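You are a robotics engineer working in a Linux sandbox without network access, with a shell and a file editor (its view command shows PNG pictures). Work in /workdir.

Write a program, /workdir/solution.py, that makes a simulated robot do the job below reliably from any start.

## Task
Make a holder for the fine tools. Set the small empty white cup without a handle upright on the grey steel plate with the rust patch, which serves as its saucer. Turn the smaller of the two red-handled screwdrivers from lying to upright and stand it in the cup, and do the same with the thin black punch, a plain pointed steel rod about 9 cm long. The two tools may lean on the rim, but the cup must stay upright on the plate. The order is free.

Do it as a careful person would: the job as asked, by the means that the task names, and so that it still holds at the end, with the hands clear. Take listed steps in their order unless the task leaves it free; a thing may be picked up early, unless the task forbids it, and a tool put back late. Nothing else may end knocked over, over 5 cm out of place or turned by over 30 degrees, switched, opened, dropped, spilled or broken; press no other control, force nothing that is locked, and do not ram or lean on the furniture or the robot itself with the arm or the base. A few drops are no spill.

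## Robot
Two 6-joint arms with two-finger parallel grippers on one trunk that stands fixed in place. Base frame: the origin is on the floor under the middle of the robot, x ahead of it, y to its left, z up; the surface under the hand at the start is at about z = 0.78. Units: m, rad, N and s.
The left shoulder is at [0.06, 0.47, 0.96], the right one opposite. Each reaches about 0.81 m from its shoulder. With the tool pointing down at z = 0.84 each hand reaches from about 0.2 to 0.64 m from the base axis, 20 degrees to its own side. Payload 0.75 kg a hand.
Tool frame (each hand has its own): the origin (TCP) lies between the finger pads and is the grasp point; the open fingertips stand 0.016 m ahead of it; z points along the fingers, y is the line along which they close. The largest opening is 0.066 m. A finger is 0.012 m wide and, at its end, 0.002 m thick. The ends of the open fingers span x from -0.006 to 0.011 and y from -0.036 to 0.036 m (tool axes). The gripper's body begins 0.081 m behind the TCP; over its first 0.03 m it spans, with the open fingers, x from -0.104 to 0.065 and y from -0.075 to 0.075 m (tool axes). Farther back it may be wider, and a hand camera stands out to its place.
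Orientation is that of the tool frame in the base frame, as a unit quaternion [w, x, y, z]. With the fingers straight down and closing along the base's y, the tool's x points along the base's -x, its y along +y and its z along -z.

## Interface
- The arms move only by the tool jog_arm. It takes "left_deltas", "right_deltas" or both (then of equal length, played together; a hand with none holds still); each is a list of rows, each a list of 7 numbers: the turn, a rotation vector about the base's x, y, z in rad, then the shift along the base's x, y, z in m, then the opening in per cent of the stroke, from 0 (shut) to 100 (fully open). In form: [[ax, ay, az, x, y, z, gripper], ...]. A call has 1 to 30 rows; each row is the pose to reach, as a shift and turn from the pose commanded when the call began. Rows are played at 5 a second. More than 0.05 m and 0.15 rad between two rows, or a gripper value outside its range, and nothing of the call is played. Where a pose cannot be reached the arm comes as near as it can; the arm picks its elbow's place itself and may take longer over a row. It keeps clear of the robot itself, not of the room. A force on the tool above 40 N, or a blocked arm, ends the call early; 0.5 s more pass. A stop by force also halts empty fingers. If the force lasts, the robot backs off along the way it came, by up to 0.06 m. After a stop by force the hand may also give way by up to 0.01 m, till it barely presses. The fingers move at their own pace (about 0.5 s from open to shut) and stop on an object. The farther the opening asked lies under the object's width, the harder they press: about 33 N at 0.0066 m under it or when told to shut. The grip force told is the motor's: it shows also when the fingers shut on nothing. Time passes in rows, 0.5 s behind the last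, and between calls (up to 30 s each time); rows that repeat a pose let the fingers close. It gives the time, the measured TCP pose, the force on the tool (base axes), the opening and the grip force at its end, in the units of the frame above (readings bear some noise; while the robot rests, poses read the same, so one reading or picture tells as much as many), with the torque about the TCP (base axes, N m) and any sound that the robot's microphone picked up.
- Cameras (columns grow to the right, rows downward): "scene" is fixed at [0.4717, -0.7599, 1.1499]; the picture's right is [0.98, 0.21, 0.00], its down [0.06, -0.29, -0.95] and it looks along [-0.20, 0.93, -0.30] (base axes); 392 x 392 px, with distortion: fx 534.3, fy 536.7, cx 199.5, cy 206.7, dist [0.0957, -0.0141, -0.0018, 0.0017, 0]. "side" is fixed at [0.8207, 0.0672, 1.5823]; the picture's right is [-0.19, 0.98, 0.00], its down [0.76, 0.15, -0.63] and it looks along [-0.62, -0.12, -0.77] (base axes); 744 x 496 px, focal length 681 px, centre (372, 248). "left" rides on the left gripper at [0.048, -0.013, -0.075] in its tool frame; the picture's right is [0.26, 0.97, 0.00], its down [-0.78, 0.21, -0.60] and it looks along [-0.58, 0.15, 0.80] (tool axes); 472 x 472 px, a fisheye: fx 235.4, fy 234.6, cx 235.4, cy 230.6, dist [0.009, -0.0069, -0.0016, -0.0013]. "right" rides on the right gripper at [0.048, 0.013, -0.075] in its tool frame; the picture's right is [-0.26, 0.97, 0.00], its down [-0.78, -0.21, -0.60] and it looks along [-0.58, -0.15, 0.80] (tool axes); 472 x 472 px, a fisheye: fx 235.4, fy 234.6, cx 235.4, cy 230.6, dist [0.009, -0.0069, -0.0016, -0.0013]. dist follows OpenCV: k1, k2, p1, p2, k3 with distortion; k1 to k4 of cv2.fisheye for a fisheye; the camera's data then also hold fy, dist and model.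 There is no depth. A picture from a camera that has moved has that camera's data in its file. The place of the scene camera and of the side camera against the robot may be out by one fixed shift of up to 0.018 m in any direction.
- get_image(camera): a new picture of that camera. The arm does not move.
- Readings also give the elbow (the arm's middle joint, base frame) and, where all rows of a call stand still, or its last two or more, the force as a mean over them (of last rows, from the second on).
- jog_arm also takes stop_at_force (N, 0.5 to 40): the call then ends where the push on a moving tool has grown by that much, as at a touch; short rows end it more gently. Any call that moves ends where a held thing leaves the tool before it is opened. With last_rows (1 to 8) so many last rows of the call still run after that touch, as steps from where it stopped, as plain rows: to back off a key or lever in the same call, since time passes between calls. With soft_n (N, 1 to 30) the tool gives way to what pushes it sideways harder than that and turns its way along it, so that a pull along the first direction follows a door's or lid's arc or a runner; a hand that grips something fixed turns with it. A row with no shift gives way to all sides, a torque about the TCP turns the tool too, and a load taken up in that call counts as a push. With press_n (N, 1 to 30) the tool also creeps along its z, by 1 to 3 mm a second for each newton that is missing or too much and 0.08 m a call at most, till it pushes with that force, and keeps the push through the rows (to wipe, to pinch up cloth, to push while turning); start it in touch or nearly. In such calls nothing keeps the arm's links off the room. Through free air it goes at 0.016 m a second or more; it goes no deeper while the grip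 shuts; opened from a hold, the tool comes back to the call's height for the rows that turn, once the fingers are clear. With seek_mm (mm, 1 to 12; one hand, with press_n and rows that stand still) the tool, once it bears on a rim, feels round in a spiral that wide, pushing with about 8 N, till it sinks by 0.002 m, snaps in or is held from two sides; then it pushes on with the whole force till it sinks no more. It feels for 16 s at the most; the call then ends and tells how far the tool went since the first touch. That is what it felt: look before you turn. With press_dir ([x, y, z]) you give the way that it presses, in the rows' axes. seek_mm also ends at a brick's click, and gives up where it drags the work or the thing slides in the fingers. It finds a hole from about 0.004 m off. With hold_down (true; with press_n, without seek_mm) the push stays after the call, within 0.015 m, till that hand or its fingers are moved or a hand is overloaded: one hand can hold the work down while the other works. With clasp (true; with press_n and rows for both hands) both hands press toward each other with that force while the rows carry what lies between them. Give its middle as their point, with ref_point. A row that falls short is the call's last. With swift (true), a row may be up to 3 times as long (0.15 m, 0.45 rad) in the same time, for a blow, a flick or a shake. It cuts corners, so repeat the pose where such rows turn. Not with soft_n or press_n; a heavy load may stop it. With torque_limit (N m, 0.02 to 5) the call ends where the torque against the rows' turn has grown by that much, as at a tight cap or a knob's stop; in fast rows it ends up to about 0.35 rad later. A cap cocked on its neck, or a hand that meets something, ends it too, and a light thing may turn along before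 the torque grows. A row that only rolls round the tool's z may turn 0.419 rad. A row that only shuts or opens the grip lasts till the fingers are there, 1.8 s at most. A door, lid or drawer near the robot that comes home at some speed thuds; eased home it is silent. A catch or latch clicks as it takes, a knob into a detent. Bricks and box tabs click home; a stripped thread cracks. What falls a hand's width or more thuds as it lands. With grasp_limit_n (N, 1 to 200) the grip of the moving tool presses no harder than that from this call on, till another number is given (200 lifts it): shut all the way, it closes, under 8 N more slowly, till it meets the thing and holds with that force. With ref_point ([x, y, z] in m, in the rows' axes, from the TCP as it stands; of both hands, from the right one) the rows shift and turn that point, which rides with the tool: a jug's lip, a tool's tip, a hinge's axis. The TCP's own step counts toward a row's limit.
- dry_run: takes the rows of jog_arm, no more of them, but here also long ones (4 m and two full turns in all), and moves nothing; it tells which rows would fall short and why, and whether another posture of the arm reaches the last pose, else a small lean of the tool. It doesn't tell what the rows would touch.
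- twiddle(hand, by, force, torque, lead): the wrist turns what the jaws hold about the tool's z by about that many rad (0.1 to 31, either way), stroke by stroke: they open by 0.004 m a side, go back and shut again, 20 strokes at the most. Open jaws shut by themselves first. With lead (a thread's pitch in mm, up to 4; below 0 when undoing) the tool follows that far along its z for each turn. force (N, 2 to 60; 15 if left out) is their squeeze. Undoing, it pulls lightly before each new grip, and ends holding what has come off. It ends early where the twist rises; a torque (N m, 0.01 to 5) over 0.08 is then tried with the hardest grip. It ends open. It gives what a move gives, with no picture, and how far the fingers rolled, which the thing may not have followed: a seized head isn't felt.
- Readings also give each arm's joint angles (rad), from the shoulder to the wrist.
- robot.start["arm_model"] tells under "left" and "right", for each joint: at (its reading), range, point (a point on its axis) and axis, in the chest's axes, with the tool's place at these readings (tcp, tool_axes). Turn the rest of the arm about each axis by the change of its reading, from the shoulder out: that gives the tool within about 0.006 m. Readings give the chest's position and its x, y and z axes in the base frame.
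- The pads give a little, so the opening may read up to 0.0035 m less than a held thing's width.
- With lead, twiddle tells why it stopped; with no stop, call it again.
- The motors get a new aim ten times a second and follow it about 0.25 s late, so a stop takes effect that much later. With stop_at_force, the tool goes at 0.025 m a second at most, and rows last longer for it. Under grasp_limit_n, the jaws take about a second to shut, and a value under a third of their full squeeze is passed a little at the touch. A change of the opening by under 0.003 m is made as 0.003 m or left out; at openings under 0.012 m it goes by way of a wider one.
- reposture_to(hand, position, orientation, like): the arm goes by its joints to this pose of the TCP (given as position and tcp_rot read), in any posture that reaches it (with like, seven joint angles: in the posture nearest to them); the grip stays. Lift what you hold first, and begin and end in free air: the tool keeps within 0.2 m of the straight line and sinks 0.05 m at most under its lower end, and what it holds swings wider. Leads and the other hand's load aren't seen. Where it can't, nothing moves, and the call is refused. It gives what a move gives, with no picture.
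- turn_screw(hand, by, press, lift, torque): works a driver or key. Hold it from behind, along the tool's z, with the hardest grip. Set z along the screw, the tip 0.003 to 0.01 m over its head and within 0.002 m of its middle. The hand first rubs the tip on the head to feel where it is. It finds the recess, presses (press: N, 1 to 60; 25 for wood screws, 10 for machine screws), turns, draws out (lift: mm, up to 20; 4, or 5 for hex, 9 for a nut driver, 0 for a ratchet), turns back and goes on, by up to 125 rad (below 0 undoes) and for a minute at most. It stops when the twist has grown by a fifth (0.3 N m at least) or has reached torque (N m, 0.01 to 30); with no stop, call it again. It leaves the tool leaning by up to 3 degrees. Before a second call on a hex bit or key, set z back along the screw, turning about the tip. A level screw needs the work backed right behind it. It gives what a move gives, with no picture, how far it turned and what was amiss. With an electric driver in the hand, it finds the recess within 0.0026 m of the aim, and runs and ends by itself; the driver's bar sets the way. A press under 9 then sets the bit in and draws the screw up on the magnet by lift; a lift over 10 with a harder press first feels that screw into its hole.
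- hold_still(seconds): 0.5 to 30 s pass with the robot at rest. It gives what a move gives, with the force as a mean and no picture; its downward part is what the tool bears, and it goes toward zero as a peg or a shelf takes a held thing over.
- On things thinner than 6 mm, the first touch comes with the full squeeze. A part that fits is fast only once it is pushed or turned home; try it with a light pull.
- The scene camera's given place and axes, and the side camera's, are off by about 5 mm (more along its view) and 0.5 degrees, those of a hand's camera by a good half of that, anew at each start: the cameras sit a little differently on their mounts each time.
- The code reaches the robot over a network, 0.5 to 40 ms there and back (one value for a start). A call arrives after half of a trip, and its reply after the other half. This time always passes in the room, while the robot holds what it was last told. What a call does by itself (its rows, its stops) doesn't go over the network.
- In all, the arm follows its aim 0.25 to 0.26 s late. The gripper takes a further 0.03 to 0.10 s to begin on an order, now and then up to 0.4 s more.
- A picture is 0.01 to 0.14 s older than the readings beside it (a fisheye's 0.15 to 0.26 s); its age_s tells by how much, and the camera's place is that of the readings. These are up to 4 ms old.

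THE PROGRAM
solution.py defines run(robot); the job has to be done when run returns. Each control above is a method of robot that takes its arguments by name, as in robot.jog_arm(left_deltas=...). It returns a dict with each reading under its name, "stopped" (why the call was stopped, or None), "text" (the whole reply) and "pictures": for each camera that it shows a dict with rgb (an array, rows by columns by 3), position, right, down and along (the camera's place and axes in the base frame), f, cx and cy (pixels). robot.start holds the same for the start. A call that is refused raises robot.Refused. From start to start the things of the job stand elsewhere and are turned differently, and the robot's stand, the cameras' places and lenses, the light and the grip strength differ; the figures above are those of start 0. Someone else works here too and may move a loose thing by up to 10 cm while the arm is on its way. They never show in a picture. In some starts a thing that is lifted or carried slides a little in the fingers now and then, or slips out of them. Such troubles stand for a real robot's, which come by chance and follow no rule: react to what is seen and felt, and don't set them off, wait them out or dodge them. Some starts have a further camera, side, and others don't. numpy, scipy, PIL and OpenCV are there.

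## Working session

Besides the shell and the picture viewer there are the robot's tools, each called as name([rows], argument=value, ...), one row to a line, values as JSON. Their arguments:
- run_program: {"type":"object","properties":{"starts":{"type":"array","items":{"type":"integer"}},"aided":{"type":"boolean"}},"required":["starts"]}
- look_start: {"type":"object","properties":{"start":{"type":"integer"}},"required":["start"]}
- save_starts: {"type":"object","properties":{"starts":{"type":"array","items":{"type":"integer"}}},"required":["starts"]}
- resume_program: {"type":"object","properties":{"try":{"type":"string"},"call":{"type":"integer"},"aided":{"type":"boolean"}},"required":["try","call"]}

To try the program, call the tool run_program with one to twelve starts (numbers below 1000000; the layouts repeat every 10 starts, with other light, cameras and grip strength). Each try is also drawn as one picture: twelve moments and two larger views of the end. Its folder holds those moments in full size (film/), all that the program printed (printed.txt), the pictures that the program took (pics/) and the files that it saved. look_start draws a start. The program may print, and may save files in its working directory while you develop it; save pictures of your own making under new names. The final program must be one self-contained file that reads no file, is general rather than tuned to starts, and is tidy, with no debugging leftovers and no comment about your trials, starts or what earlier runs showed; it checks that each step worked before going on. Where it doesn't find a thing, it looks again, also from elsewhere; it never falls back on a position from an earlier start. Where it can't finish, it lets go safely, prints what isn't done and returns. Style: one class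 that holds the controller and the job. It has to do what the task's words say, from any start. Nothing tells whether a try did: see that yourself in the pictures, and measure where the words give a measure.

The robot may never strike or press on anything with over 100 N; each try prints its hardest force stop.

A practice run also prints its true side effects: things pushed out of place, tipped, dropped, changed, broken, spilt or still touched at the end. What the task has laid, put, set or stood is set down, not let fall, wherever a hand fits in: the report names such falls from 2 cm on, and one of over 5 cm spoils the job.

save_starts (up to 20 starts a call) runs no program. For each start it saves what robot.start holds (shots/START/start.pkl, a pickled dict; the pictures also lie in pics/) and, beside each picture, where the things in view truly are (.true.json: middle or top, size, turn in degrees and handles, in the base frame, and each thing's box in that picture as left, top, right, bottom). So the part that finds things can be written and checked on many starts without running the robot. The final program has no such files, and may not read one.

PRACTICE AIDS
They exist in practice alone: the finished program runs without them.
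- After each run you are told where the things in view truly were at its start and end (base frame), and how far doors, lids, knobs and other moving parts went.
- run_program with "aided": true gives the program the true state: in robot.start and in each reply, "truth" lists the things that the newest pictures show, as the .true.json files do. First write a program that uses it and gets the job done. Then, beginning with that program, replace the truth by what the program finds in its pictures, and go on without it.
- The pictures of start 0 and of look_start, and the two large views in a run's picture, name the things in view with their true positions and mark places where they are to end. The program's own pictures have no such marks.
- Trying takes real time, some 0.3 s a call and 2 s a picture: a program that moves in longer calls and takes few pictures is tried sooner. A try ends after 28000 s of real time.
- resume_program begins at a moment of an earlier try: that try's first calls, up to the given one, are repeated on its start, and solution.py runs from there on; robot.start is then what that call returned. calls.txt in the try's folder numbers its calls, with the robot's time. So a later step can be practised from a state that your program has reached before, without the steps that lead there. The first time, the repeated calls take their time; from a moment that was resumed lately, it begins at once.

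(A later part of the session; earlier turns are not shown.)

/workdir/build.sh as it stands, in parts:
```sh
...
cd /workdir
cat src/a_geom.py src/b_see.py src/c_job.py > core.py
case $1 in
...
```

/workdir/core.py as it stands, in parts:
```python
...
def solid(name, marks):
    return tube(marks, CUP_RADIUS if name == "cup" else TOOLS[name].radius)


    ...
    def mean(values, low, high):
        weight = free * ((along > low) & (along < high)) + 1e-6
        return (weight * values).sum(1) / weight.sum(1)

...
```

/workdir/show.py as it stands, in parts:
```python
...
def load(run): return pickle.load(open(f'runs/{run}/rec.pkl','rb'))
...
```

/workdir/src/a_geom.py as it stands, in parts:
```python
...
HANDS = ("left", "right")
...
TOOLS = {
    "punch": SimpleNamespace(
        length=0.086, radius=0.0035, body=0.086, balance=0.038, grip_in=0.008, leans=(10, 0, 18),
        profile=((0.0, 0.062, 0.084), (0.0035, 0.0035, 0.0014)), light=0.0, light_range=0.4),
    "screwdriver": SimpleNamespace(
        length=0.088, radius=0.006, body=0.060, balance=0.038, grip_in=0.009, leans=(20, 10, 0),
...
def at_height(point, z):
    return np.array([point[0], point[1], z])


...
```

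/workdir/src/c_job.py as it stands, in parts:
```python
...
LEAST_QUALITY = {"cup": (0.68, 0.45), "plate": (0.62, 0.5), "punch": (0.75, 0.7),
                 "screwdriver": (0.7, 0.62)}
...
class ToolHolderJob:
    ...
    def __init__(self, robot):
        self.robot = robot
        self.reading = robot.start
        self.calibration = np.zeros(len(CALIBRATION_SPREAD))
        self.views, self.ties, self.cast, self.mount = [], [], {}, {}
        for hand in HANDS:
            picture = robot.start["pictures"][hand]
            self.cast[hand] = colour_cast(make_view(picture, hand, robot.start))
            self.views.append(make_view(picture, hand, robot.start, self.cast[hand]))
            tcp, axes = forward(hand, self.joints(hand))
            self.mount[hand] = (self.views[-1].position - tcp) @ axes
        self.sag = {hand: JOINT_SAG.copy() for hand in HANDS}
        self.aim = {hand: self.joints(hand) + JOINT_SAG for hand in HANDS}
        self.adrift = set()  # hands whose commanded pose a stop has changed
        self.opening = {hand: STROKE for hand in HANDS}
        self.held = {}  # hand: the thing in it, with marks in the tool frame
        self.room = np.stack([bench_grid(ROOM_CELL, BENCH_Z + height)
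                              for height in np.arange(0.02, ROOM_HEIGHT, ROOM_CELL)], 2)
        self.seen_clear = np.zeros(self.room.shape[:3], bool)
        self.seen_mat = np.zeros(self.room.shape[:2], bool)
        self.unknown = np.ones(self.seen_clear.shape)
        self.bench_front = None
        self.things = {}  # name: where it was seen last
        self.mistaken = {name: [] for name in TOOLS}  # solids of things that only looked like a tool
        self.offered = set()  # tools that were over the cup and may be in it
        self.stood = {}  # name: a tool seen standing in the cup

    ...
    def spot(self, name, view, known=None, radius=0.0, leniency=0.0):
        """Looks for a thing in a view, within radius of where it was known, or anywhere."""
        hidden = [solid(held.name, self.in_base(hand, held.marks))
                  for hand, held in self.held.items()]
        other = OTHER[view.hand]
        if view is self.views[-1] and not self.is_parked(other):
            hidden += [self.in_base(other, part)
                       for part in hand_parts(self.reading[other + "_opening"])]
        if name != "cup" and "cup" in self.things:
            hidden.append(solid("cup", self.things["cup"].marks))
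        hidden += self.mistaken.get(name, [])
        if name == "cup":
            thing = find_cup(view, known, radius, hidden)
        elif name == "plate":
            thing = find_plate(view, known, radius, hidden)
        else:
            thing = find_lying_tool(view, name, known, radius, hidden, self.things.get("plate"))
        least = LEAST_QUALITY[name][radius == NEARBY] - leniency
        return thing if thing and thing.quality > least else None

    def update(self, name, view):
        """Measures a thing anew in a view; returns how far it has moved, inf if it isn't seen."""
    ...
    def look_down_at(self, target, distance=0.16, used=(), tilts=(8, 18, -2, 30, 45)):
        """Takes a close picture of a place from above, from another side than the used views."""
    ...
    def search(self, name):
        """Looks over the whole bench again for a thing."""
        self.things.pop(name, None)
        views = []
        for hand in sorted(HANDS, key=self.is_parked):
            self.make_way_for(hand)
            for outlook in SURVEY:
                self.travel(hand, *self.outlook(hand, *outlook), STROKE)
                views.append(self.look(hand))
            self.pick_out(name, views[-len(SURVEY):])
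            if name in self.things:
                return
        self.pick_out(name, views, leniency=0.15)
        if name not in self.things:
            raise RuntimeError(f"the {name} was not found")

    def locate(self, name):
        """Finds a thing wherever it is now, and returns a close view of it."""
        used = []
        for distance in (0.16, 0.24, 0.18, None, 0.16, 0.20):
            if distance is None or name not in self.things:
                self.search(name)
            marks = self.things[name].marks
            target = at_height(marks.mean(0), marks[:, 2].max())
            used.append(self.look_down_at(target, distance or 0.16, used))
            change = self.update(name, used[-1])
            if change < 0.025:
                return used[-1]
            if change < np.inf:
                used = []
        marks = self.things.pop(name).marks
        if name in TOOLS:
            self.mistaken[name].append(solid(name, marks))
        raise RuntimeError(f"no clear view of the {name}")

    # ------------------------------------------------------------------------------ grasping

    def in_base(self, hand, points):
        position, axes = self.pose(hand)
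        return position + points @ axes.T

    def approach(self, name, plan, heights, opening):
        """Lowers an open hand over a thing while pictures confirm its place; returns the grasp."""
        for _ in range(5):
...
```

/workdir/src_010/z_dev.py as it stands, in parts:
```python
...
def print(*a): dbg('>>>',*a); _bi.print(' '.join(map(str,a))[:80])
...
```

```bash
cd /workdir && python3 - <<'E'
p='src/c_job.py'; s=open(p).read()
a=s.index('    def locate(self, name):'); b=s.index('    # ------------------------------------------------------------------------------ grasping')
s=s[:a]+'''    def locate(self, name):
        """Finds a thing wherever it is now, and returns a close view of it."""
        for _ in range(4):
            if name not in self.things:
                self.search(name)
            used = []
            for distance in (0.16, 0.24, 0.18):
                marks = self.things[name].marks
                used.append(self.look_down_at(at_height(marks.mean(0), marks[:, 2].max()),
                                              distance, used))
                change = self.update(name, used[-1])
                if change < 0.025:
                    return used[-1]
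                if change < np.inf:
                    used = []
            if used:
                missed = self.things.pop(name)
                if name in TOOLS and missed.quality > 0:
                    self.mistaken[name].append(solid(name, missed.marks))
        raise RuntimeError(f"no clear view of the {name}")

'''+s[b:]
s=s.replace('''        if name not in self.things:
            raise RuntimeError(f"the {name} was not found")
''','''        if name not in self.things:
            self.mistaken[name] = []
            raise RuntimeError(f"the {name} was not found")
''')
s=s.replace('''        self.mistaken = {name: [] for name in TOOLS}  # solids of things that only looked like a tool
''','''        self.mistaken = {name: [] for name in LEAST_QUALITY}  # solids of mere look-alikes
''')
s=s.replace('hidden += self.mistaken.get(name, [])','hidden += self.mistaken[name]')
open(p,'w').write(s)
E
cat > t31.py <<'E'
# jumps of things in truth while not held
from har import *
import sys
for run in sorted(os.listdir('runs')):
    if not run.startswith(tuple(sys.argv[1:])): continue
    st,calls,cal=pickle.load(open(f'runs/{run}/rec.pkl','rb'))
    tr={t['name']:(0,t) for t in st.get('truth',[])}; closed=-9; rd=st
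    for i,(n,k,o) in enumerate(calls,1):
        if n=='jog_arm':
            if list(k.values())[0][-1][6]==0: closed=i
            rd=o
        for t in o.get('truth',[]):
            if t['name'] in tr:
                j,b=tr[t['name']]; d=np.array(t['centre'])-b['centre']
                if np.linalg.norm(d)>0.015 and closed<j-1:
                    print(run,j,i,t['name'],b['centre'],(1000*d).round(),t.get('yaw',0)-b.get('yaw',0),'hands',[round(float(np.linalg.norm(np.array(rd[h+'_position'])-b['centre'])),2) for h in HANDS])
            tr[t['name']]=(i,t)
E
python3 t31.py 005 006 007 008 009 010
```

```text
005_start1 60 60 socket screw [0.439, 0.214, 0.783] [ 87. 111.  -1.] -48.0 hands [0.08, 0.72]
005_start1 60 61 socket screw [0.526, 0.325, 0.782] [ -87. -111.    1.] 48.0 hands [0.19, 0.84]
005_start1 61 61 socket screw [0.439, 0.214, 0.783] [ 87. 111.  -1.] -48.0 hands [0.07, 0.72]
005_start1 61 62 socket screw [0.526, 0.325, 0.782] [ -87. -111.    1.] 48.0 hands [0.19, 0.84]
005_start1 62 62 socket screw [0.439, 0.214, 0.783] [ 87. 111.  -1.] -48.0 hands [0.07, 0.72]
005_start1 62 63 socket screw [0.526, 0.325, 0.782] [ -87. -111.    1.] 48.0 hands [0.19, 0.84]
005_start1 63 63 socket screw [0.439, 0.214, 0.783] [ 87. 111.  -1.] -48.0 hands [0.07, 0.72]
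005_start2 60 60 socket screw [0.489, 0.214, 0.783] [ 87. 112.  -1.] -48.0 hands [0.1, 0.73]
005_start2 60 61 socket screw [0.576, 0.326, 0.782] [ -87. -112.    1.] 48.0 hands [0.2, 0.85]
005_start2 61 61 socket screw [0.489, 0.214, 0.783] [ 87. 112.  -1.] -48.0 hands [0.09, 0.73]
005_start2 61 62 socket screw [0.576, 0.326, 0.782] [ -87. -112.    1.] 48.0 hands [0.19, 0.85]
005_start2 62 62 socket screw [0.489, 0.214, 0.783] [ 87. 112.  -1.] -48.0 hands [0.08, 0.73]
005_start2 62 63 socket screw [0.576, 0.326, 0.782] [ -87. -112.    1.] 48.0 hands [0.19, 0.85]
005_start2 63 63 socket screw [0.489, 0.214, 0.783] [ 87. 112.  -1.] -48.0 hands [0.08, 0.73]
005_start2 63 64 socket screw [0.576, 0.326, 0.782] [ -87. -112.    1.] 48.0 hands [0.19, 0.85]
005_start2 64 64 socket screw [0.489, 0.214, 0.783] [ 87. 112.  -1.] -48.0 hands [0.08, 0.73]
005_start2 64 65 socket screw [0.576, 0.326, 0.782] [ -87. -112.    1.] 48.0 hands [0.19, 0.85]
005_start2 65 65 socket screw [0.489, 0.214, 0.783] [ 87. 112.  -1.] -48.0 hands [0.08, 0.73]
005_start2 65 66 socket screw [0.576, 0.326, 0.782] [ -87. -112.    1.] 48.0 hands [0.19, 0.85]
005_start2 66 66 socket screw [0.489, 0.214, 0.783] [ 87. 112.  -1.] -48.0 hands [0.08, 0.73]
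005_start2 66 67 socket screw [0.576, 0.326, 0.782] [ -87. -112.    1.] 48.0 hands [0.19, 0.85]
005_start2 67 67 socket screw [0.489, 0.214, 0.783] [ 87. 112.  -1.] -48.0 hands [0.08, 0.73]
005_start3 61 61 socket screw [0.439, 0.214, 0.783] [ 87. 111.  -1.] -48.0 hands [0.08, 0.71]
005_start3 61 62 socket screw [0.526, 0.325, 0.782] [ -87. -111.    1.] 48.0 hands [0.19, 0.83]
005_start3 62 62 socket screw [0.439, 0.214, 0.783] [ 87. 111.  -1.] -48.0 hands [0.08, 0.71]
005_start3 62 63 socket screw [0.526, 0.325, 0.782] [ -87. -111.    1.] 48.0 hands [0.19, 0.83]
005_start3 63 63 socket screw [0.439, 0.214, 0.783] [ 87. 111.  -1.] -48.0 hands [0.08, 0.71]
005_start3 63 64 socket screw [0.526, 0.325, 0.782] [ -87. -111.    1.] 48.0 hands [0.19, 0.83]
005_start3 64 64 socket screw [0.439, 0.214, 0.783] [ 87. 111.  -1.] -48.0 hands [0.08, 0.71]
005_start4 56 56 socket screw [0.489, 0.164, 0.783] [ 87. 111.  -1.] -48.0 hands [0.1, 0.69]
005_start4 56 57 socket screw [0.576, 0.275, 0.782] [ -87. -111.    1.] 48.0 hands [0.2, 0.82]
005_start4 57 57 socket screw [0.489, 0.164, 0.783] [ 87. 111.  -1.] -48.0 hands [0.09, 0.69]
005_start4 57 58 socket screw [0.576, 0.275, 0.782] [ -87. -111.    1.] 48.0 hands [0.19, 0.82]
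005_start4 58 58 socket screw [0.489, 0.164, 0.783] [ 87. 111.  -1.] -48.0 hands [0.08, 0.69]
005_start4 58 59 socket screw [0.576, 0.275, 0.782] [ -87. -111.    1.] 48.0 hands [0.19, 0.82]
005_start4 59 59 socket screw [0.489, 0.164, 0.783] [ 87. 111.  -1.] -48.0 hands [0.08, 0.69]
005_start4 59 60 socket screw [0.576, 0.275, 0.782] [ -87. -111.    1.] 48.0 hands [0.19, 0.82]
005_start4 60 60 socket screw [0.489, 0.164, 0.783] [ 87. 111.  -1.] -48.0 hands [0.08, 0.69]
005_start5 61 62 small screwdriver [0.389, 0.305, 0.786] [-31. -63.   0.] 0.0 hands [0.06, 0.79]
006_start0 22 23 soap cup [0.462, -0.246, 0.815] [-2. 59.  0.] -4.0 hands [0.73, 0.08]
006_start0 79 79 socket screw [0.439, 0.214, 0.783] [ 87. 112.  -1.] -48.0 hands [0.1, 0.72]
006_start0 79 80 socket screw [0.526, 0.326, 0.782] [ -87. -112.    1.] 48.0 hands [0.21, 0.84]
006_start0 80 80 socket screw [0.439, 0.214, 0.783] [ 87. 112.  -1.] -48.0 hands [0.1, 0.72]
006_start0 80 81 socket screw [0.526, 0.326, 0.782] [ -87. -112.    1.] 48.0 hands [0.2, 0.84]
006_start0 81 81 socket screw [0.439, 0.214, 0.783] [ 87. 112.  -1.] -48.0 hands [0.09, 0.72]
006_start0 81 82 socket screw [0.526, 0.326, 0.782] [ -87. -112.    1.] 48.0 hands [0.2, 0.84]
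006_start0 82 82 socket screw [0.439, 0.214, 0.783] [ 87. 112.  -1.] -48.0 hands [0.09, 0.72]
006_start0 82 83 socket screw [0.526, 0.326, 0.782] [ -87. -112.    1.] 48.0 hands [0.2, 0.84]
006_start0 83 83 socket screw [0.439, 0.214, 0.783] [ 87. 112.  -1.] -48.0 hands [0.08, 0.72]
006_start0 83 84 socket screw [0.526, 0.326, 0.782] [ -87. -112.    1.] 48.0 hands [0.2, 0.84]
006_start0 84 84 socket screw [0.439, 0.214, 0.783] [ 87. 112.  -1.] -48.0 hands [0.08, 0.72]
006_start0 84 85 socket screw [0.526, 0.326, 0.782] [ -87. -112.    1.] 48.0 hands [0.2, 0.84]
006_start0 85 85 socket screw [0.439, 0.214, 0.783] [ 87. 112.  -1.] -48.0 hands [0.08, 0.72]
006_start0 85 86 socket screw [0.526, 0.326, 0.782] [ -87. -112.    1.] 48.0 hands [0.2, 0.84]
006_start0 86 86 socket screw [0.439, 0.214, 0.783] [ 87. 112.  -1.] -48.0 hands [0.08, 0.72]
007_start11 70 70 socket screw [0.439, 0.214, 0.783] [ 87. 112.  -1.] -48.0 hands [0.1, 0.72]
007_start11 70 71 socket screw [0.526, 0.326, 0.782] [ -87. -112.    1.] 48.0 hands [0.2, 0.84]
007_start11 71 71 socket screw [0.439, 0.214, 0.783] [ 87. 112.  -1.] -48.0 hands [0.1, 0.72]
007_start11 71 72 socket screw [0.526, 0.326, 0.782] [ -87. -112.    1.] 48.0 hands [0.2, 0.84]
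007_start11 72 72 socket screw [0.439, 0.214, 0.783] [ 87. 112.  -1.] -48.0 hands [0.08, 0.72]
007_start11 72 73 socket screw [0.526, 0.326, 0.782] [ -87. -112.    1.] 48.0 hands [0.2, 0.84]
007_start11 73 73 socket screw [0.439, 0.214, 0.783] [ 87. 112.  -1.] -48.0 hands [0.08, 0.72]
007_start11 73 74 socket screw [0.526, 0.326, 0.782] [ -87. -112.    1.] 48.0 hands [0.2, 0.84]
007_start11 74 74 socket screw [0.439, 0.214, 0.783] [ 87. 112.  -1.] -48.0 hands [0.08, 0.72]
007_start11 74 75 socket screw [0.526, 0.326, 0.782] [ -87. -112.    1.] 48.0 hands [0.2, 0.84]
007_start11 75 75 socket screw [0.439, 0.214, 0.783] [ 87. 112.  -1.] -48.0 hands [0.08, 0.72]
007_start11 75 76 socket screw [0.526, 0.326, 0.782] [ -87. -112.    1.] 48.0 hands [0.2, 0.84]
007_start11 76 76 socket screw [0.439, 0.214, 0.783] [ 87. 112.  -1.] -48.0 hands [0.08, 0.72]
007_start11 76 77 socket screw [0.526, 0.326, 0.782] [ -87. -112.    1.] 48.0 hands [0.2, 0.84]
007_start11 77 77 socket screw [0.439, 0.214, 0.783] [ 87. 112.  -1.] -48.0 hands [0.08, 0.72]
007_start11 77 78 socket screw [0.526, 0.326, 0.782] [ -87. -112.    1.] 48.0 hands [0.2, 0.84]
007_start11 78 78 socket screw [0.439, 0.214, 0.783] [ 87. 112.  -1.] -48.0 hands [0.08, 0.72]
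007_start12 20 21 soap cup [0.385, -0.104, 0.815] [15. 65.  0.] -5.0 hands [0.59, 0.08]
007_start12 22 23 soap cup [0.4, -0.039, 0.815] [ 6. 23.  0.] 1.0 hands [0.54, 0.09]
007_start12 69 69 socket screw [0.489, 0.214, 0.783] [ 87. 112.  -1.] -48.0 hands [0.08, 0.73]
007_start12 69 70 socket screw [0.576, 0.326, 0.782] [ -87. -112.    1.] 48.0 hands [0.19, 0.85]
007_start12 70 70 socket screw [0.489, 0.214, 0.783] [ 87. 112.  -1.] -48.0 hands [0.08, 0.73]
007_start12 70 71 socket screw [0.576, 0.326, 0.782] [ -87. -112.    1.] 48.0 hands [0.19, 0.85]
007_start12 71 71 socket screw [0.489, 0.214, 0.783] [ 87. 112.  -1.] -48.0 hands [0.08, 0.73]
007_start12 71 72 socket screw [0.576, 0.326, 0.782] [ -87. -112.    1.] 48.0 hands [0.19, 0.85]
007_start12 72 72 socket screw [0.489, 0.214, 0.783] [ 87. 112.  -1.] -48.0 hands [0.08, 0.73]
007_start12 72 73 socket screw [0.576, 0.326, 0.782] [ -87. -112.    1.] 48.0 hands [0.19, 0.85]
007_start12 73 73 socket screw [0.489, 0.214, 0.783] [ 87. 112.  -1.] -48.0 hands [0.08, 0.73]
007_start12 73 74 socket screw [0.576, 0.326, 0.782] [ -87. -112.    1.] 48.0 hands [0.19, 0.85]
007_start12 74 74 socket screw [0.489, 0.214, 0.783] [ 87. 112.  -1.] -48.0 hands [0.08, 0.73]
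007_start12 96 96 socket screw [0.489, 0.214, 0.783] [ 87. 112.  -1.] -48.0 hands [0.09, 0.72]
007_start12 96 97 socket screw [0.576, 0.326, 0.782] [ -87. -112.    1.] 48.0 hands [0.2, 0.85]
007_start12 97 97 socket screw [0.489, 0.214, 0.783] [ 87. 112.  -1.] -48.0 hands [0.08, 0.72]
007_start12 97 98 socket screw [0.576, 0.326, 0.782] [ -87. -112.    1.] 48.0 hands [0.2, 0.85]
007_start12 98 98 socket screw [0.489, 0.214, 0.783] [ 87. 112.  -1.] -48.0 hands [0.08, 0.72]
007_start12 98 99 socket screw [0.576, 0.326, 0.782] [ -87. -112.    1.] 48.0 hands [0.2, 0.85]
007_start12 99 99 socket screw [0.489, 0.214, 0.783] [ 87. 112.  -1.] -48.0 hands [0.08, 0.72]
007_start12 111 111 socket screw [0.489, 0.214, 0.783] [ 87. 112.  -1.] -48.0 hands [0.14, 0.72]
007_start12 111 112 socket screw [0.576, 0.326, 0.782] [ -87. -112.    1.] 48.0 hands [0.18, 0.85]
007_start12 119 119 socket screw [0.489, 0.214, 0.783] [ 87. 112.  -1.] -48.0 hands [0.09, 0.72]
007_start12 119 120 socket screw [0.576, 0.326, 0.782] [ -87. -112.    1.] 48.0 hands [0.2, 0.85]
007_start12 120 120 socket screw [0.489, 0.214, 0.783] [ 87. 112.  -1.] -48.0 hands [0.09, 0.72]
007_start12 120 121 socket screw [0.576, 0.326, 0.782] [ -87. -112.    1.] 48.0 hands [0.2, 0.85]
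007_start12 121 121 socket screw [0.489, 0.214, 0.783] [ 87. 112.  -1.] -48.0 hands [0.09, 0.72]
007_start12 121 122 socket screw [0.576, 0.326, 0.782] [ -87. -112.    1.] 48.0 hands [0.2, 0.85]
007_start12 122 122 socket screw [0.489, 0.214, 0.783] [ 87. 112.  -1.] -48.0 hands [0.08, 0.72]
007_start12 122 123 socket screw [0.576, 0.326, 0.782] [ -87. -112.    1.] 48.0 hands [0.2, 0.85]
007_start12 123 123 socket screw [0.489, 0.214, 0.783] [ 87. 112.  -1.] -48.0 hands [0.09, 0.72]
007_start12 123 124 socket screw [0.576, 0.326, 0.782] [ -87. -112.    1.] 48.0 hands [0.2, 0.85]
007_start12 124 124 socket screw [0.489, 0.214, 0.783] [ 87. 112.  -1.] -48.0 hands [0.08, 0.72]
007_start12 124 125 socket screw [0.576, 0.326, 0.782] [ -87. -112.    1.] 48.0 hands [0.2, 0.85]
007_start12 125 125 socket screw [0.489, 0.214, 0.783] [ 87. 112.  -1.] -48.0 hands [0.08, 0.72]
007_start12 125 126 socket screw [0.576, 0.326, 0.782] [ -87. -112.    1.] 48.0 hands [0.2, 0.85]
007_start12 126 126 socket screw [0.489, 0.214, 0.783] [ 87. 112.  -1.] -48.0 hands [0.08, 0.72]
007_start13 69 69 socket screw [0.439, 0.214, 0.783] [ 87. 112.  -1.] -48.0 hands [0.1, 0.71]
007_start13 69 70 socket screw [0.526, 0.326, 0.782] [ -87. -112.    1.] 48.0 hands [0.2, 0.83]
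007_start13 70 70 socket screw [0.439, 0.214, 0.783] [ 87. 112.  -1.] -48.0 hands [0.1, 0.71]
007_start13 70 71 socket screw [0.526, 0.326, 0.782] [ -87. -112.    1.] 48.0 hands [0.19, 0.83]
007_start13 71 71 socket screw [0.439, 0.214, 0.783] [ 87. 112.  -1.] -48.0 hands [0.08, 0.71]
007_start13 71 72 socket screw [0.526, 0.326, 0.782] [ -87. -112.    1.] 48.0 hands [0.19, 0.83]
007_start13 72 72 socket screw [0.439, 0.214, 0.783] [ 87. 112.  -1.] -48.0 hands [0.08, 0.71]
007_start13 72 73 socket screw [0.526, 0.326, 0.782] [ -87. -112.    1.] 48.0 hands [0.19, 0.83]
007_start13 73 73 socket screw [0.439, 0.214, 0.783] [ 87. 112.  -1.] -48.0 hands [0.08, 0.71]
007_start13 73 74 socket screw [0.526, 0.326, 0.782] [ -87. -112.    1.] 48.0 hands [0.19, 0.83]
007_start13 74 74 socket screw [0.439, 0.214, 0.783] [ 87. 112.  -1.] -48.0 hands [0.08, 0.71]
007_start13 74 75 socket screw [0.526, 0.326, 0.782] [ -87. -112.    1.] 48.0 hands [0.19, 0.83]
007_start13 75 75 socket screw [0.439, 0.214, 0.783] [ 87. 112.  -1.] -48.0 hands [0.08, 0.71]
007_start13 75 76 socket screw [0.526, 0.326, 0.782] [ -87. -112.    1.] 48.0 hands [0.19, 0.83]
007_start13 76 76 socket screw [0.439, 0.214, 0.783] [ 87. 112.  -1.] -48.0 hands [0.08, 0.71]
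007_start13 76 77 socket screw [0.526, 0.326, 0.782] [ -87. -112.    1.] 48.0 hands [0.19, 0.83]
007_start13 77 77 socket screw [0.439, 0.214, 0.783] [ 87. 112.  -1.] -48.0 hands [0.08, 0.71]
007_start13 77 78 socket screw [0.526, 0.326, 0.782] [ -87. -112.    1.] 48.0 hands [0.19, 0.83]
007_start13 78 78 socket screw [0.439, 0.214, 0.783] [ 87. 112.  -1.] -48.0 hands [0.08, 0.71]
007_start13 78 79 socket screw [0.526, 0.326, 0.782] [ -87. -112.    1.] 48.0 hands [0.19, 0.83]
007_start13 79 79 socket screw [0.439, 0.214, 0.783] [ 87. 112.  -1.] -48.0 hands [0.08, 0.71]
007_start14 20 21 soap cup [0.468, -0.328, 0.815] [ 13. -62.   0.] 8.0 hands [0.81, 0.08]
007_start14 22 23 soap cup [0.481, -0.39, 0.815] [  3. -18.   0.] 2.0 hands [0.87, 0.09]
007_start6 67 67 socket screw [0.439, 0.164, 0.783] [ 87. 112.  -1.] -48.0 hands [0.08, 0.67]
007_start6 67 68 socket screw [0.526, 0.276, 0.782] [ -87. -112.    1.] 48.0 hands [0.19, 0.79]
007_start6 68 68 socket screw [0.439, 0.164, 0.783] [ 87. 112.  -1.] -48.0 hands [0.08, 0.67]
007_start6 68 69 socket screw [0.526, 0.276, 0.782] [ -87. -112.    1.] 48.0 hands [0.19, 0.79]
007_start6 69 69 socket screw [0.439, 0.164, 0.783] [ 87. 112.  -1.] -48.0 hands [0.08, 0.67]
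007_start6 69 70 socket screw [0.526, 0.276, 0.782] [ -87. -112.    1.] 48.0 hands [0.19, 0.79]
007_start6 70 70 socket screw [0.439, 0.164, 0.783] [ 87. 112.  -1.] -48.0 hands [0.08, 0.67]
007_start6 70 71 socket screw [0.526, 0.276, 0.782] [ -87. -112.    1.] 48.0 hands [0.19, 0.79]
007_start6 71 71 socket screw [0.439, 0.164, 0.783] [ 87. 112.  -1.] -48.0 hands [0.08, 0.67]
007_start6 71 72 socket screw [0.526, 0.276, 0.782] [ -87. -112.    1.] 48.0 hands [0.19, 0.79]
007_start6 72 72 socket screw [0.439, 0.164, 0.783] [ 87. 112.  -1.] -48.0 hands [0.07, 0.67]
007_start6 72 73 socket screw [0.526, 0.276, 0.782] [ -87. -112.    1.] 48.0 hands [0.19, 0.79]
007_start6 73 73 socket screw [0.439, 0.164, 0.783] [ 87. 112.  -1.] -48.0 hands [0.08, 0.67]
007_start6 73 74 socket screw [0.526, 0.276, 0.782] [ -87. -112.    1.] 48.0 hands [0.19, 0.79]
007_start6 74 74 socket screw [0.439, 0.164, 0.783] [ 87. 112.  -1.] -48.0 hands [0.07, 0.67]
007_start6 74 75 socket screw [0.526, 0.276, 0.782] [ -87. -112.    1.] 48.0 hands [0.19, 0.79]
007_start6 75 75 socket screw [0.439, 0.164, 0.783] [ 87. 112.  -1.] -48.0 hands [0.07, 0.67]
007_start7 76 76 socket screw [0.439, 0.214, 0.783] [ 87. 111.  -1.] -48.0 hands [0.08, 0.71]
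007_start7 76 77 socket screw [0.526, 0.325, 0.782] [ -87. -111.    1.] 48.0 hands [0.19, 0.83]
007_start7 77 77 socket screw [0.439, 0.214, 0.783] [ 87. 111.  -1.] -48.0 hands [0.08, 0.71]
007_start7 77 78 socket screw [0.526, 0.325, 0.782] [ -87. -111.    1.] 48.0 hands [0.19, 0.83]
007_start7 78 78 socket screw [0.439, 0.214, 0.783] [ 87. 111.  -1.] -48.0 hands [0.08, 0.71]
007_start7 78 79 socket screw [0.526, 0.325, 0.782] [ -87. -111.    1.] 48.0 hands [0.19, 0.83]
007_start7 79 79 socket screw [0.439, 0.214, 0.783] [ 87. 111.  -1.] -48.0 hands [0.07, 0.71]
007_start7 79 80 socket screw [0.526, 0.325, 0.782] [ -87. -111.    1.] 48.0 hands [0.19, 0.83]
007_start7 80 80 socket screw [0.439, 0.214, 0.783] [ 87. 111.  -1.] -48.0 hands [0.07, 0.71]
< truncated lines 159-318 >
...6, 0.782] [ -87. -112.    1.] 48.0 hands [0.16, 0.85]
009_start12 79 79 socket screw [0.489, 0.214, 0.783] [ 87. 112.  -1.] -48.0 hands [0.11, 0.73]
009_start12 79 80 socket screw [0.576, 0.326, 0.782] [ -87. -112.    1.] 48.0 hands [0.16, 0.85]
009_start2 101 101 socket screw [0.489, 0.214, 0.783] [ 87. 112.  -1.] -48.0 hands [0.1, 0.72]
009_start2 101 102 socket screw [0.576, 0.326, 0.782] [ -87. -112.    1.] 48.0 hands [0.2, 0.85]
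009_start2 102 102 socket screw [0.489, 0.214, 0.783] [ 87. 112.  -1.] -48.0 hands [0.1, 0.72]
009_start2 102 103 socket screw [0.576, 0.326, 0.782] [ -87. -112.    1.] 48.0 hands [0.19, 0.85]
009_start2 103 103 socket screw [0.489, 0.214, 0.783] [ 87. 112.  -1.] -48.0 hands [0.08, 0.72]
009_start2 103 104 socket screw [0.576, 0.326, 0.782] [ -87. -112.    1.] 48.0 hands [0.19, 0.85]
009_start2 104 104 socket screw [0.489, 0.214, 0.783] [ 87. 112.  -1.] -48.0 hands [0.08, 0.72]
009_start2 104 105 socket screw [0.576, 0.326, 0.782] [ -87. -112.    1.] 48.0 hands [0.19, 0.85]
009_start2 105 105 socket screw [0.489, 0.214, 0.783] [ 87. 112.  -1.] -48.0 hands [0.08, 0.73]
009_start2 105 106 socket screw [0.576, 0.326, 0.782] [ -87. -112.    1.] 48.0 hands [0.19, 0.85]
009_start2 106 106 socket screw [0.489, 0.214, 0.783] [ 87. 112.  -1.] -48.0 hands [0.08, 0.73]
009_start2 106 107 socket screw [0.576, 0.326, 0.782] [ -87. -112.    1.] 48.0 hands [0.19, 0.85]
009_start2 107 107 socket screw [0.489, 0.214, 0.783] [ 87. 112.  -1.] -48.0 hands [0.08, 0.73]
009_start2 107 108 socket screw [0.576, 0.326, 0.782] [ -87. -112.    1.] 48.0 hands [0.19, 0.85]
009_start2 108 108 socket screw [0.489, 0.214, 0.783] [ 87. 112.  -1.] -48.0 hands [0.08, 0.73]
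009_start6 20 21 soap cup [0.338, -0.336, 0.815] [  1. -29.   0.] -2.0 hands [0.8, 0.07]
009_start6 22 23 soap cup [0.339, -0.365, 0.815] [  2. -34.   0.] 0.0 hands [0.82, 0.08]
009_start6 118 118 socket screw [0.439, 0.164, 0.783] [ 87. 112.  -1.] -48.0 hands [0.08, 0.68]
009_start6 118 119 socket screw [0.526, 0.276, 0.782] [ -87. -112.    1.] 48.0 hands [0.19, 0.8]
009_start6 119 119 socket screw [0.439, 0.164, 0.783] [ 87. 112.  -1.] -48.0 hands [0.08, 0.68]
009_start6 119 120 socket screw [0.526, 0.276, 0.782] [ -87. -112.    1.] 48.0 hands [0.19, 0.8]
009_start6 120 120 socket screw [0.439, 0.164, 0.783] [ 87. 112.  -1.] -48.0 hands [0.08, 0.68]
009_start6 120 121 socket screw [0.526, 0.276, 0.782] [ -87. -112.    1.] 48.0 hands [0.2, 0.8]
009_start6 121 121 socket screw [0.439, 0.164, 0.783] [ 87. 112.  -1.] -48.0 hands [0.08, 0.68]
009_start6 121 122 socket screw [0.526, 0.276, 0.782] [ -87. -112.    1.] 48.0 hands [0.19, 0.8]
009_start6 122 122 socket screw [0.439, 0.164, 0.783] [ 87. 112.  -1.] -48.0 hands [0.08, 0.68]
009_start6 122 123 socket screw [0.526, 0.276, 0.782] [ -87. -112.    1.] 48.0 hands [0.19, 0.8]
009_start6 123 123 socket screw [0.439, 0.164, 0.783] [ 87. 112.  -1.] -48.0 hands [0.07, 0.68]
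009_start6 123 124 socket screw [0.526, 0.276, 0.782] [ -87. -112.    1.] 48.0 hands [0.19, 0.8]
009_start6 124 124 socket screw [0.439, 0.164, 0.783] [ 87. 112.  -1.] -48.0 hands [0.07, 0.68]
009_start6 124 125 socket screw [0.526, 0.276, 0.782] [ -87. -112.    1.] 48.0 hands [0.19, 0.8]
009_start6 125 125 socket screw [0.439, 0.164, 0.783] [ 87. 112.  -1.] -48.0 hands [0.07, 0.68]
009_start8 70 70 socket screw [0.439, 0.164, 0.783] [ 87. 112.  -1.] -48.0 hands [0.1, 0.67]
009_start8 70 71 socket screw [0.526, 0.276, 0.782] [ -87. -112.    1.] 48.0 hands [0.19, 0.79]
009_start8 71 71 socket screw [0.439, 0.164, 0.783] [ 87. 112.  -1.] -48.0 hands [0.09, 0.67]
009_start8 71 72 socket screw [0.526, 0.276, 0.782] [ -87. -112.    1.] 48.0 hands [0.19, 0.79]
009_start8 72 72 socket screw [0.439, 0.164, 0.783] [ 87. 112.  -1.] -48.0 hands [0.08, 0.67]
009_start8 72 73 socket screw [0.526, 0.276, 0.782] [ -87. -112.    1.] 48.0 hands [0.19, 0.79]
009_start8 73 73 socket screw [0.439, 0.164, 0.783] [ 87. 112.  -1.] -48.0 hands [0.08, 0.67]
009_start8 73 74 socket screw [0.526, 0.276, 0.782] [ -87. -112.    1.] 48.0 hands [0.19, 0.79]
009_start8 74 74 socket screw [0.439, 0.164, 0.783] [ 87. 112.  -1.] -48.0 hands [0.08, 0.67]
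009_start8 74 75 socket screw [0.526, 0.276, 0.782] [ -87. -112.    1.] 48.0 hands [0.18, 0.79]
009_start8 75 75 socket screw [0.439, 0.164, 0.783] [ 87. 112.  -1.] -48.0 hands [0.08, 0.67]
009_start8 75 76 socket screw [0.526, 0.276, 0.782] [ -87. -112.    1.] 48.0 hands [0.18, 0.79]
009_start8 76 76 socket screw [0.439, 0.164, 0.783] [ 87. 112.  -1.] -48.0 hands [0.08, 0.67]
009_start8 76 77 socket screw [0.526, 0.276, 0.782] [ -87. -112.    1.] 48.0 hands [0.18, 0.79]
009_start8 77 77 socket screw [0.439, 0.164, 0.783] [ 87. 112.  -1.] -48.0 hands [0.08, 0.67]
009_start8 77 78 socket screw [0.526, 0.276, 0.782] [ -87. -112.    1.] 48.0 hands [0.18, 0.79]
009_start8 78 78 socket screw [0.439, 0.164, 0.783] [ 87. 112.  -1.] -48.0 hands [0.08, 0.67]
010_start0 76 76 socket screw [0.439, 0.214, 0.783] [ 87. 112.  -1.] -48.0 hands [0.1, 0.72]
010_start0 76 77 socket screw [0.526, 0.326, 0.782] [ -87. -112.    1.] 48.0 hands [0.2, 0.84]
010_start0 77 77 socket screw [0.439, 0.214, 0.783] [ 87. 112.  -1.] -48.0 hands [0.1, 0.72]
010_start0 77 78 socket screw [0.526, 0.326, 0.782] [ -87. -112.    1.] 48.0 hands [0.2, 0.84]
010_start0 78 78 socket screw [0.439, 0.214, 0.783] [ 87. 112.  -1.] -48.0 hands [0.08, 0.72]
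010_start0 78 79 socket screw [0.526, 0.326, 0.782] [ -87. -112.    1.] 48.0 hands [0.2, 0.84]
010_start0 79 79 socket screw [0.439, 0.214, 0.783] [ 87. 112.  -1.] -48.0 hands [0.08, 0.72]
010_start0 79 80 socket screw [0.526, 0.326, 0.782] [ -87. -112.    1.] 48.0 hands [0.2, 0.84]
010_start0 80 80 socket screw [0.439, 0.214, 0.783] [ 87. 112.  -1.] -48.0 hands [0.09, 0.72]
010_start0 80 81 socket screw [0.526, 0.326, 0.782] [ -87. -112.    1.] 48.0 hands [0.2, 0.84]
010_start0 81 81 socket screw [0.439, 0.214, 0.783] [ 87. 112.  -1.] -48.0 hands [0.09, 0.72]
010_start0 81 82 socket screw [0.526, 0.326, 0.782] [ -87. -112.    1.] 48.0 hands [0.2, 0.84]
010_start0 82 82 socket screw [0.439, 0.214, 0.783] [ 87. 112.  -1.] -48.0 hands [0.08, 0.72]
010_start0 82 83 socket screw [0.526, 0.326, 0.782] [ -87. -112.    1.] 48.0 hands [0.2, 0.84]
010_start0 83 83 socket screw [0.439, 0.214, 0.783] [ 87. 112.  -1.] -48.0 hands [0.08, 0.72]
010_start0 83 84 socket screw [0.526, 0.326, 0.782] [ -87. -112.    1.] 48.0 hands [0.2, 0.84]
010_start0 84 84 socket screw [0.439, 0.214, 0.783] [ 87. 112.  -1.] -48.0 hands [0.08, 0.72]
010_start0 84 85 socket screw [0.526, 0.326, 0.782] [ -87. -112.    1.] 48.0 hands [0.2, 0.84]
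010_start0 85 85 socket screw [0.439, 0.214, 0.783] [ 87. 112.  -1.] -48.0 hands [0.08, 0.72]
010_start0 85 86 socket screw [0.526, 0.326, 0.782] [ -87. -112.    1.] 48.0 hands [0.2, 0.84]
010_start0 86 86 socket screw [0.439, 0.214, 0.783] [ 87. 112.  -1.] -48.0 hands [0.08, 0.72]
010_start1 80 80 socket screw [0.439, 0.214, 0.783] [ 87. 111.  -1.] -48.0 hands [0.08, 0.72]
010_start1 80 81 socket screw [0.526, 0.325, 0.782] [ -87. -111.    1.] 48.0 hands [0.2, 0.84]
010_start1 81 81 socket screw [0.439, 0.214, 0.783] [ 87. 111.  -1.] -48.0 hands [0.08, 0.72]
010_start1 81 82 socket screw [0.526, 0.325, 0.782] [ -87. -111.    1.] 48.0 hands [0.2, 0.84]
010_start1 82 82 socket screw [0.439, 0.214, 0.783] [ 87. 111.  -1.] -48.0 hands [0.08, 0.72]
010_start1 82 83 socket screw [0.526, 0.325, 0.782] [ -87. -111.    1.] 48.0 hands [0.2, 0.84]
010_start1 83 83 socket screw [0.439, 0.214, 0.783] [ 87. 111.  -1.] -48.0 hands [0.08, 0.72]
010_start1 83 84 socket screw [0.526, 0.325, 0.782] [ -87. -111.    1.] 48.0 hands [0.2, 0.84]
010_start1 84 84 socket screw [0.439, 0.214, 0.783] [ 87. 111.  -1.] -48.0 hands [0.08, 0.72]
010_start1 84 85 socket screw [0.526, 0.325, 0.782] [ -87. -111.    1.] 48.0 hands [0.2, 0.84]
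010_start1 85 85 socket screw [0.439, 0.214, 0.783] [ 87. 111.  -1.] -48.0 hands [0.08, 0.72]
010_start3 55 60 socket screw [0.439, 0.214, 0.783] [ 87. 111.  -1.] -48.0 hands [0.22, 0.71]
010_start3 60 63 socket screw [0.526, 0.325, 0.782] [ -87. -111.    1.] 48.0 hands [0.2, 0.83]
010_start3 103 103 socket screw [0.439, 0.214, 0.783] [ 87. 111.  -1.] -48.0 hands [0.21, 0.71]
010_start3 103 104 socket screw [0.526, 0.325, 0.782] [ -87. -111.    1.] 48.0 hands [0.23, 0.83]
010_start3 354 354 socket screw [0.439, 0.214, 0.783] [ 87. 111.  -1.] -48.0 hands [0.08, 0.71]
010_start3 354 355 socket screw [0.526, 0.325, 0.782] [ -87. -111.    1.] 48.0 hands [0.19, 0.83]
010_start3 355 355 socket screw [0.439, 0.214, 0.783] [ 87. 111.  -1.] -48.0 hands [0.08, 0.71]
010_start3 355 356 socket screw [0.526, 0.325, 0.782] [ -87. -111.    1.] 48.0 hands [0.19, 0.83]
010_start3 356 356 socket screw [0.439, 0.214, 0.783] [ 87. 111.  -1.] -48.0 hands [0.08, 0.71]
010_start3 356 357 socket screw [0.526, 0.325, 0.782] [ -87. -111.    1.] 48.0 hands [0.19, 0.83]
010_start3 357 357 socket screw [0.439, 0.214, 0.783] [ 87. 111.  -1.] -48.0 hands [0.08, 0.71]
010_start3 357 358 socket screw [0.526, 0.325, 0.782] [ -87. -111.    1.] 48.0 hands [0.19, 0.83]
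010_start3 358 358 socket screw [0.439, 0.214, 0.783] [ 87. 111.  -1.] -48.0 hands [0.08, 0.71]
010_start3 358 359 socket screw [0.526, 0.325, 0.782] [ -87. -111.    1.] 48.0 hands [0.19, 0.83]
010_start3 359 359 socket screw [0.439, 0.214, 0.783] [ 87. 111.  -1.] -48.0 hands [0.08, 0.71]
010_start4 104 105 centre punch [0.361, -0.041, 0.783] [11. 90.  1.] 1.0 hands [0.55, 0.07]
010_start4 134 135 centre punch [0.494, -0.15, 0.834] [ 19. -17.   0.] -179.0 hands [0.06, 0.21]
010_start4 145 146 socket screw [0.576, 0.275, 0.782] [ -87. -111.    1.] 48.0 hands [0.2, 0.82]
010_start4 146 146 socket screw [0.489, 0.164, 0.783] [ 87. 111.  -1.] -48.0 hands [0.1, 0.69]
010_start4 146 147 socket screw [0.576, 0.275, 0.782] [ -87. -111.    1.] 48.0 hands [0.2, 0.82]
010_start4 147 147 socket screw [0.489, 0.164, 0.783] [ 87. 111.  -1.] -48.0 hands [0.1, 0.69]
010_start4 147 148 socket screw [0.576, 0.275, 0.782] [ -87. -111.    1.] 48.0 hands [0.19, 0.82]
010_start4 148 148 socket screw [0.489, 0.164, 0.783] [ 87. 111.  -1.] -48.0 hands [0.08, 0.69]
010_start4 148 149 socket screw [0.576, 0.275, 0.782] [ -87. -111.    1.] 48.0 hands [0.19, 0.82]
010_start4 149 149 socket screw [0.489, 0.164, 0.783] [ 87. 111.  -1.] -48.0 hands [0.08, 0.69]
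010_start4 149 150 socket screw [0.576, 0.275, 0.782] [ -87. -111.    1.] 48.0 hands [0.19, 0.82]
010_start4 150 150 socket screw [0.489, 0.164, 0.783] [ 87. 111.  -1.] -48.0 hands [0.08, 0.69]
010_start4 150 151 socket screw [0.576, 0.275, 0.782] [ -87. -111.    1.] 48.0 hands [0.19, 0.82]
010_start4 151 151 socket screw [0.489, 0.164, 0.783] [ 87. 111.  -1.] -48.0 hands [0.08, 0.69]
010_start4 151 152 socket screw [0.576, 0.275, 0.782] [ -87. -111.    1.] 48.0 hands [0.19, 0.82]
010_start4 152 152 socket screw [0.489, 0.164, 0.783] [ 87. 111.  -1.] -48.0 hands [0.08, 0.69]
010_start4 152 153 socket screw [0.576, 0.275, 0.782] [ -87. -111.    1.] 48.0 hands [0.19, 0.82]
010_start4 153 153 socket screw [0.489, 0.164, 0.783] [ 87. 111.  -1.] -48.0 hands [0.08, 0.69]
010_start4 153 154 socket screw [0.576, 0.275, 0.782] [ -87. -111.    1.] 48.0 hands [0.19, 0.82]
010_start4 154 154 socket screw [0.489, 0.164, 0.783] [ 87. 111.  -1.] -48.0 hands [0.08, 0.69]
010_start4 154 155 socket screw [0.576, 0.275, 0.782] [ -87. -111.    1.] 48.0 hands [0.19, 0.82]
010_start4 155 155 socket screw [0.489, 0.164, 0.783] [ 87. 111.  -1.] -48.0 hands [0.08, 0.69]
010_start4 155 156 socket screw [0.576, 0.275, 0.782] [ -87. -111.    1.] 48.0 hands [0.19, 0.82]
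010_start4 156 156 socket screw [0.489, 0.164, 0.783] [ 87. 111.  -1.] -48.0 hands [0.08, 0.69]
010_start4 156 157 socket screw [0.576, 0.275, 0.782] [ -87. -111.    1.] 48.0 hands [0.19, 0.82]
010_start4 157 157 socket screw [0.489, 0.164, 0.783] [ 87. 111.  -1.] -48.0 hands [0.08, 0.69]
010_start4 228 229 socket screw [0.489, 0.164, 0.783] [ 87. 111.  -1.] -48.0 hands [0.09, 0.69]
010_start6 82 82 socket screw [0.439, 0.164, 0.783] [ 87. 112.  -1.] -48.0 hands [0.08, 0.68]
010_start6 82 83 socket screw [0.526, 0.276, 0.782] [ -87. -112.    1.] 48.0 hands [0.19, 0.8]
010_start6 83 83 socket screw [0.439, 0.164, 0.783] [ 87. 112.  -1.] -48.0 hands [0.08, 0.68]
010_start6 83 84 socket screw [0.526, 0.276, 0.782] [ -87. -112.    1.] 48.0 hands [0.19, 0.8]
010_start6 84 84 socket screw [0.439, 0.164, 0.783] [ 87. 112.  -1.] -48.0 hands [0.08, 0.68]
010_start6 84 85 socket screw [0.526, 0.276, 0.782] [ -87. -112.    1.] 48.0 hands [0.19, 0.8]
010_start6 85 85 socket screw [0.439, 0.164, 0.783] [ 87. 112.  -1.] -48.0 hands [0.08, 0.68]
010_start6 85 86 socket screw [0.526, 0.276, 0.782] [ -87. -112.    1.] 48.0 hands [0.19, 0.8]
010_start6 86 86 socket screw [0.439, 0.164, 0.783] [ 87. 112.  -1.] -48.0 hands [0.08, 0.68]
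010_start6 86 87 socket screw [0.526, 0.276, 0.782] [ -87. -112.    1.] 48.0 hands [0.19, 0.8]
010_start6 87 87 socket screw [0.439, 0.164, 0.783] [ 87. 112.  -1.] -48.0 hands [0.07, 0.68]
010_start6 87 88 socket screw [0.526, 0.276, 0.782] [ -87. -112.    1.] 48.0 hands [0.19, 0.8]
010_start6 88 88 socket screw [0.439, 0.164, 0.783] [ 87. 112.  -1.] -48.0 hands [0.08, 0.68]
010_start6 88 89 socket screw [0.526, 0.276, 0.782] [ -87. -112.    1.] 48.0 hands [0.19, 0.8]
010_start6 89 89 socket screw [0.439, 0.164, 0.783] [ 87. 112.  -1.] -48.0 hands [0.07, 0.68]
010_start6 89 90 socket screw [0.526, 0.276, 0.782] [ -87. -112.    1.] 48.0 hands [0.19, 0.8]
010_start6 90 90 socket screw [0.439, 0.164, 0.783] [ 87. 112.  -1.] -48.0 hands [0.07, 0.68]
010_start6 90 91 socket screw [0.526, 0.276, 0.782] [ -87. -112.    1.] 48.0 hands [0.19, 0.8]
010_start6 91 91 socket screw [0.439, 0.164, 0.783] [ 87. 112.  -1.] -48.0 hands [0.07, 0.68]
010_start7 20 21 soap cup [0.314, -0.157, 0.815] [ 33. -58.   0.] -4.0 hands [0.63, 0.08]
010_start7 118 118 socket screw [0.439, 0.214, 0.783] [ 87. 111.  -1.] -48.0 hands [0.08, 0.71]
010_start7 118 119 socket screw [0.526, 0.325, 0.782] [ -87. -111.    1.] 48.0 hands [0.19, 0.83]
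010_start7 119 119 socket screw [0.439, 0.214, 0.783] [ 87. 111.  -1.] -48.0 hands [0.08, 0.71]
010_start7 119 120 socket screw [0.526, 0.325, 0.782] [ -87. -111.    1.] 48.0 hands [0.19, 0.83]
010_start7 120 120 socket screw [0.439, 0.214, 0.783] [ 87. 111.  -1.] -48.0 hands [0.08, 0.71]
010_start7 120 121 socket screw [0.526, 0.325, 0.782] [ -87. -111.    1.] 48.0 hands [0.19, 0.83]
010_start7 121 121 socket screw [0.439, 0.214, 0.783] [ 87. 111.  -1.] -48.0 hands [0.07, 0.71]
010_start7 121 122 socket screw [0.526, 0.325, 0.782] [ -87. -111.    1.] 48.0 hands [0.19, 0.83]
010_start7 122 122 socket screw [0.439, 0.214, 0.783] [ 87. 111.  -1.] -48.0 hands [0.07, 0.71]
010_start7 122 123 socket screw [0.526, 0.325, 0.782] [ -87. -111.    1.] 48.0 hands [0.19, 0.83]
010_start7 123 123 socket screw [0.439, 0.214, 0.783] [ 87. 111.  -1.] -48.0 hands [0.07, 0.71]
```

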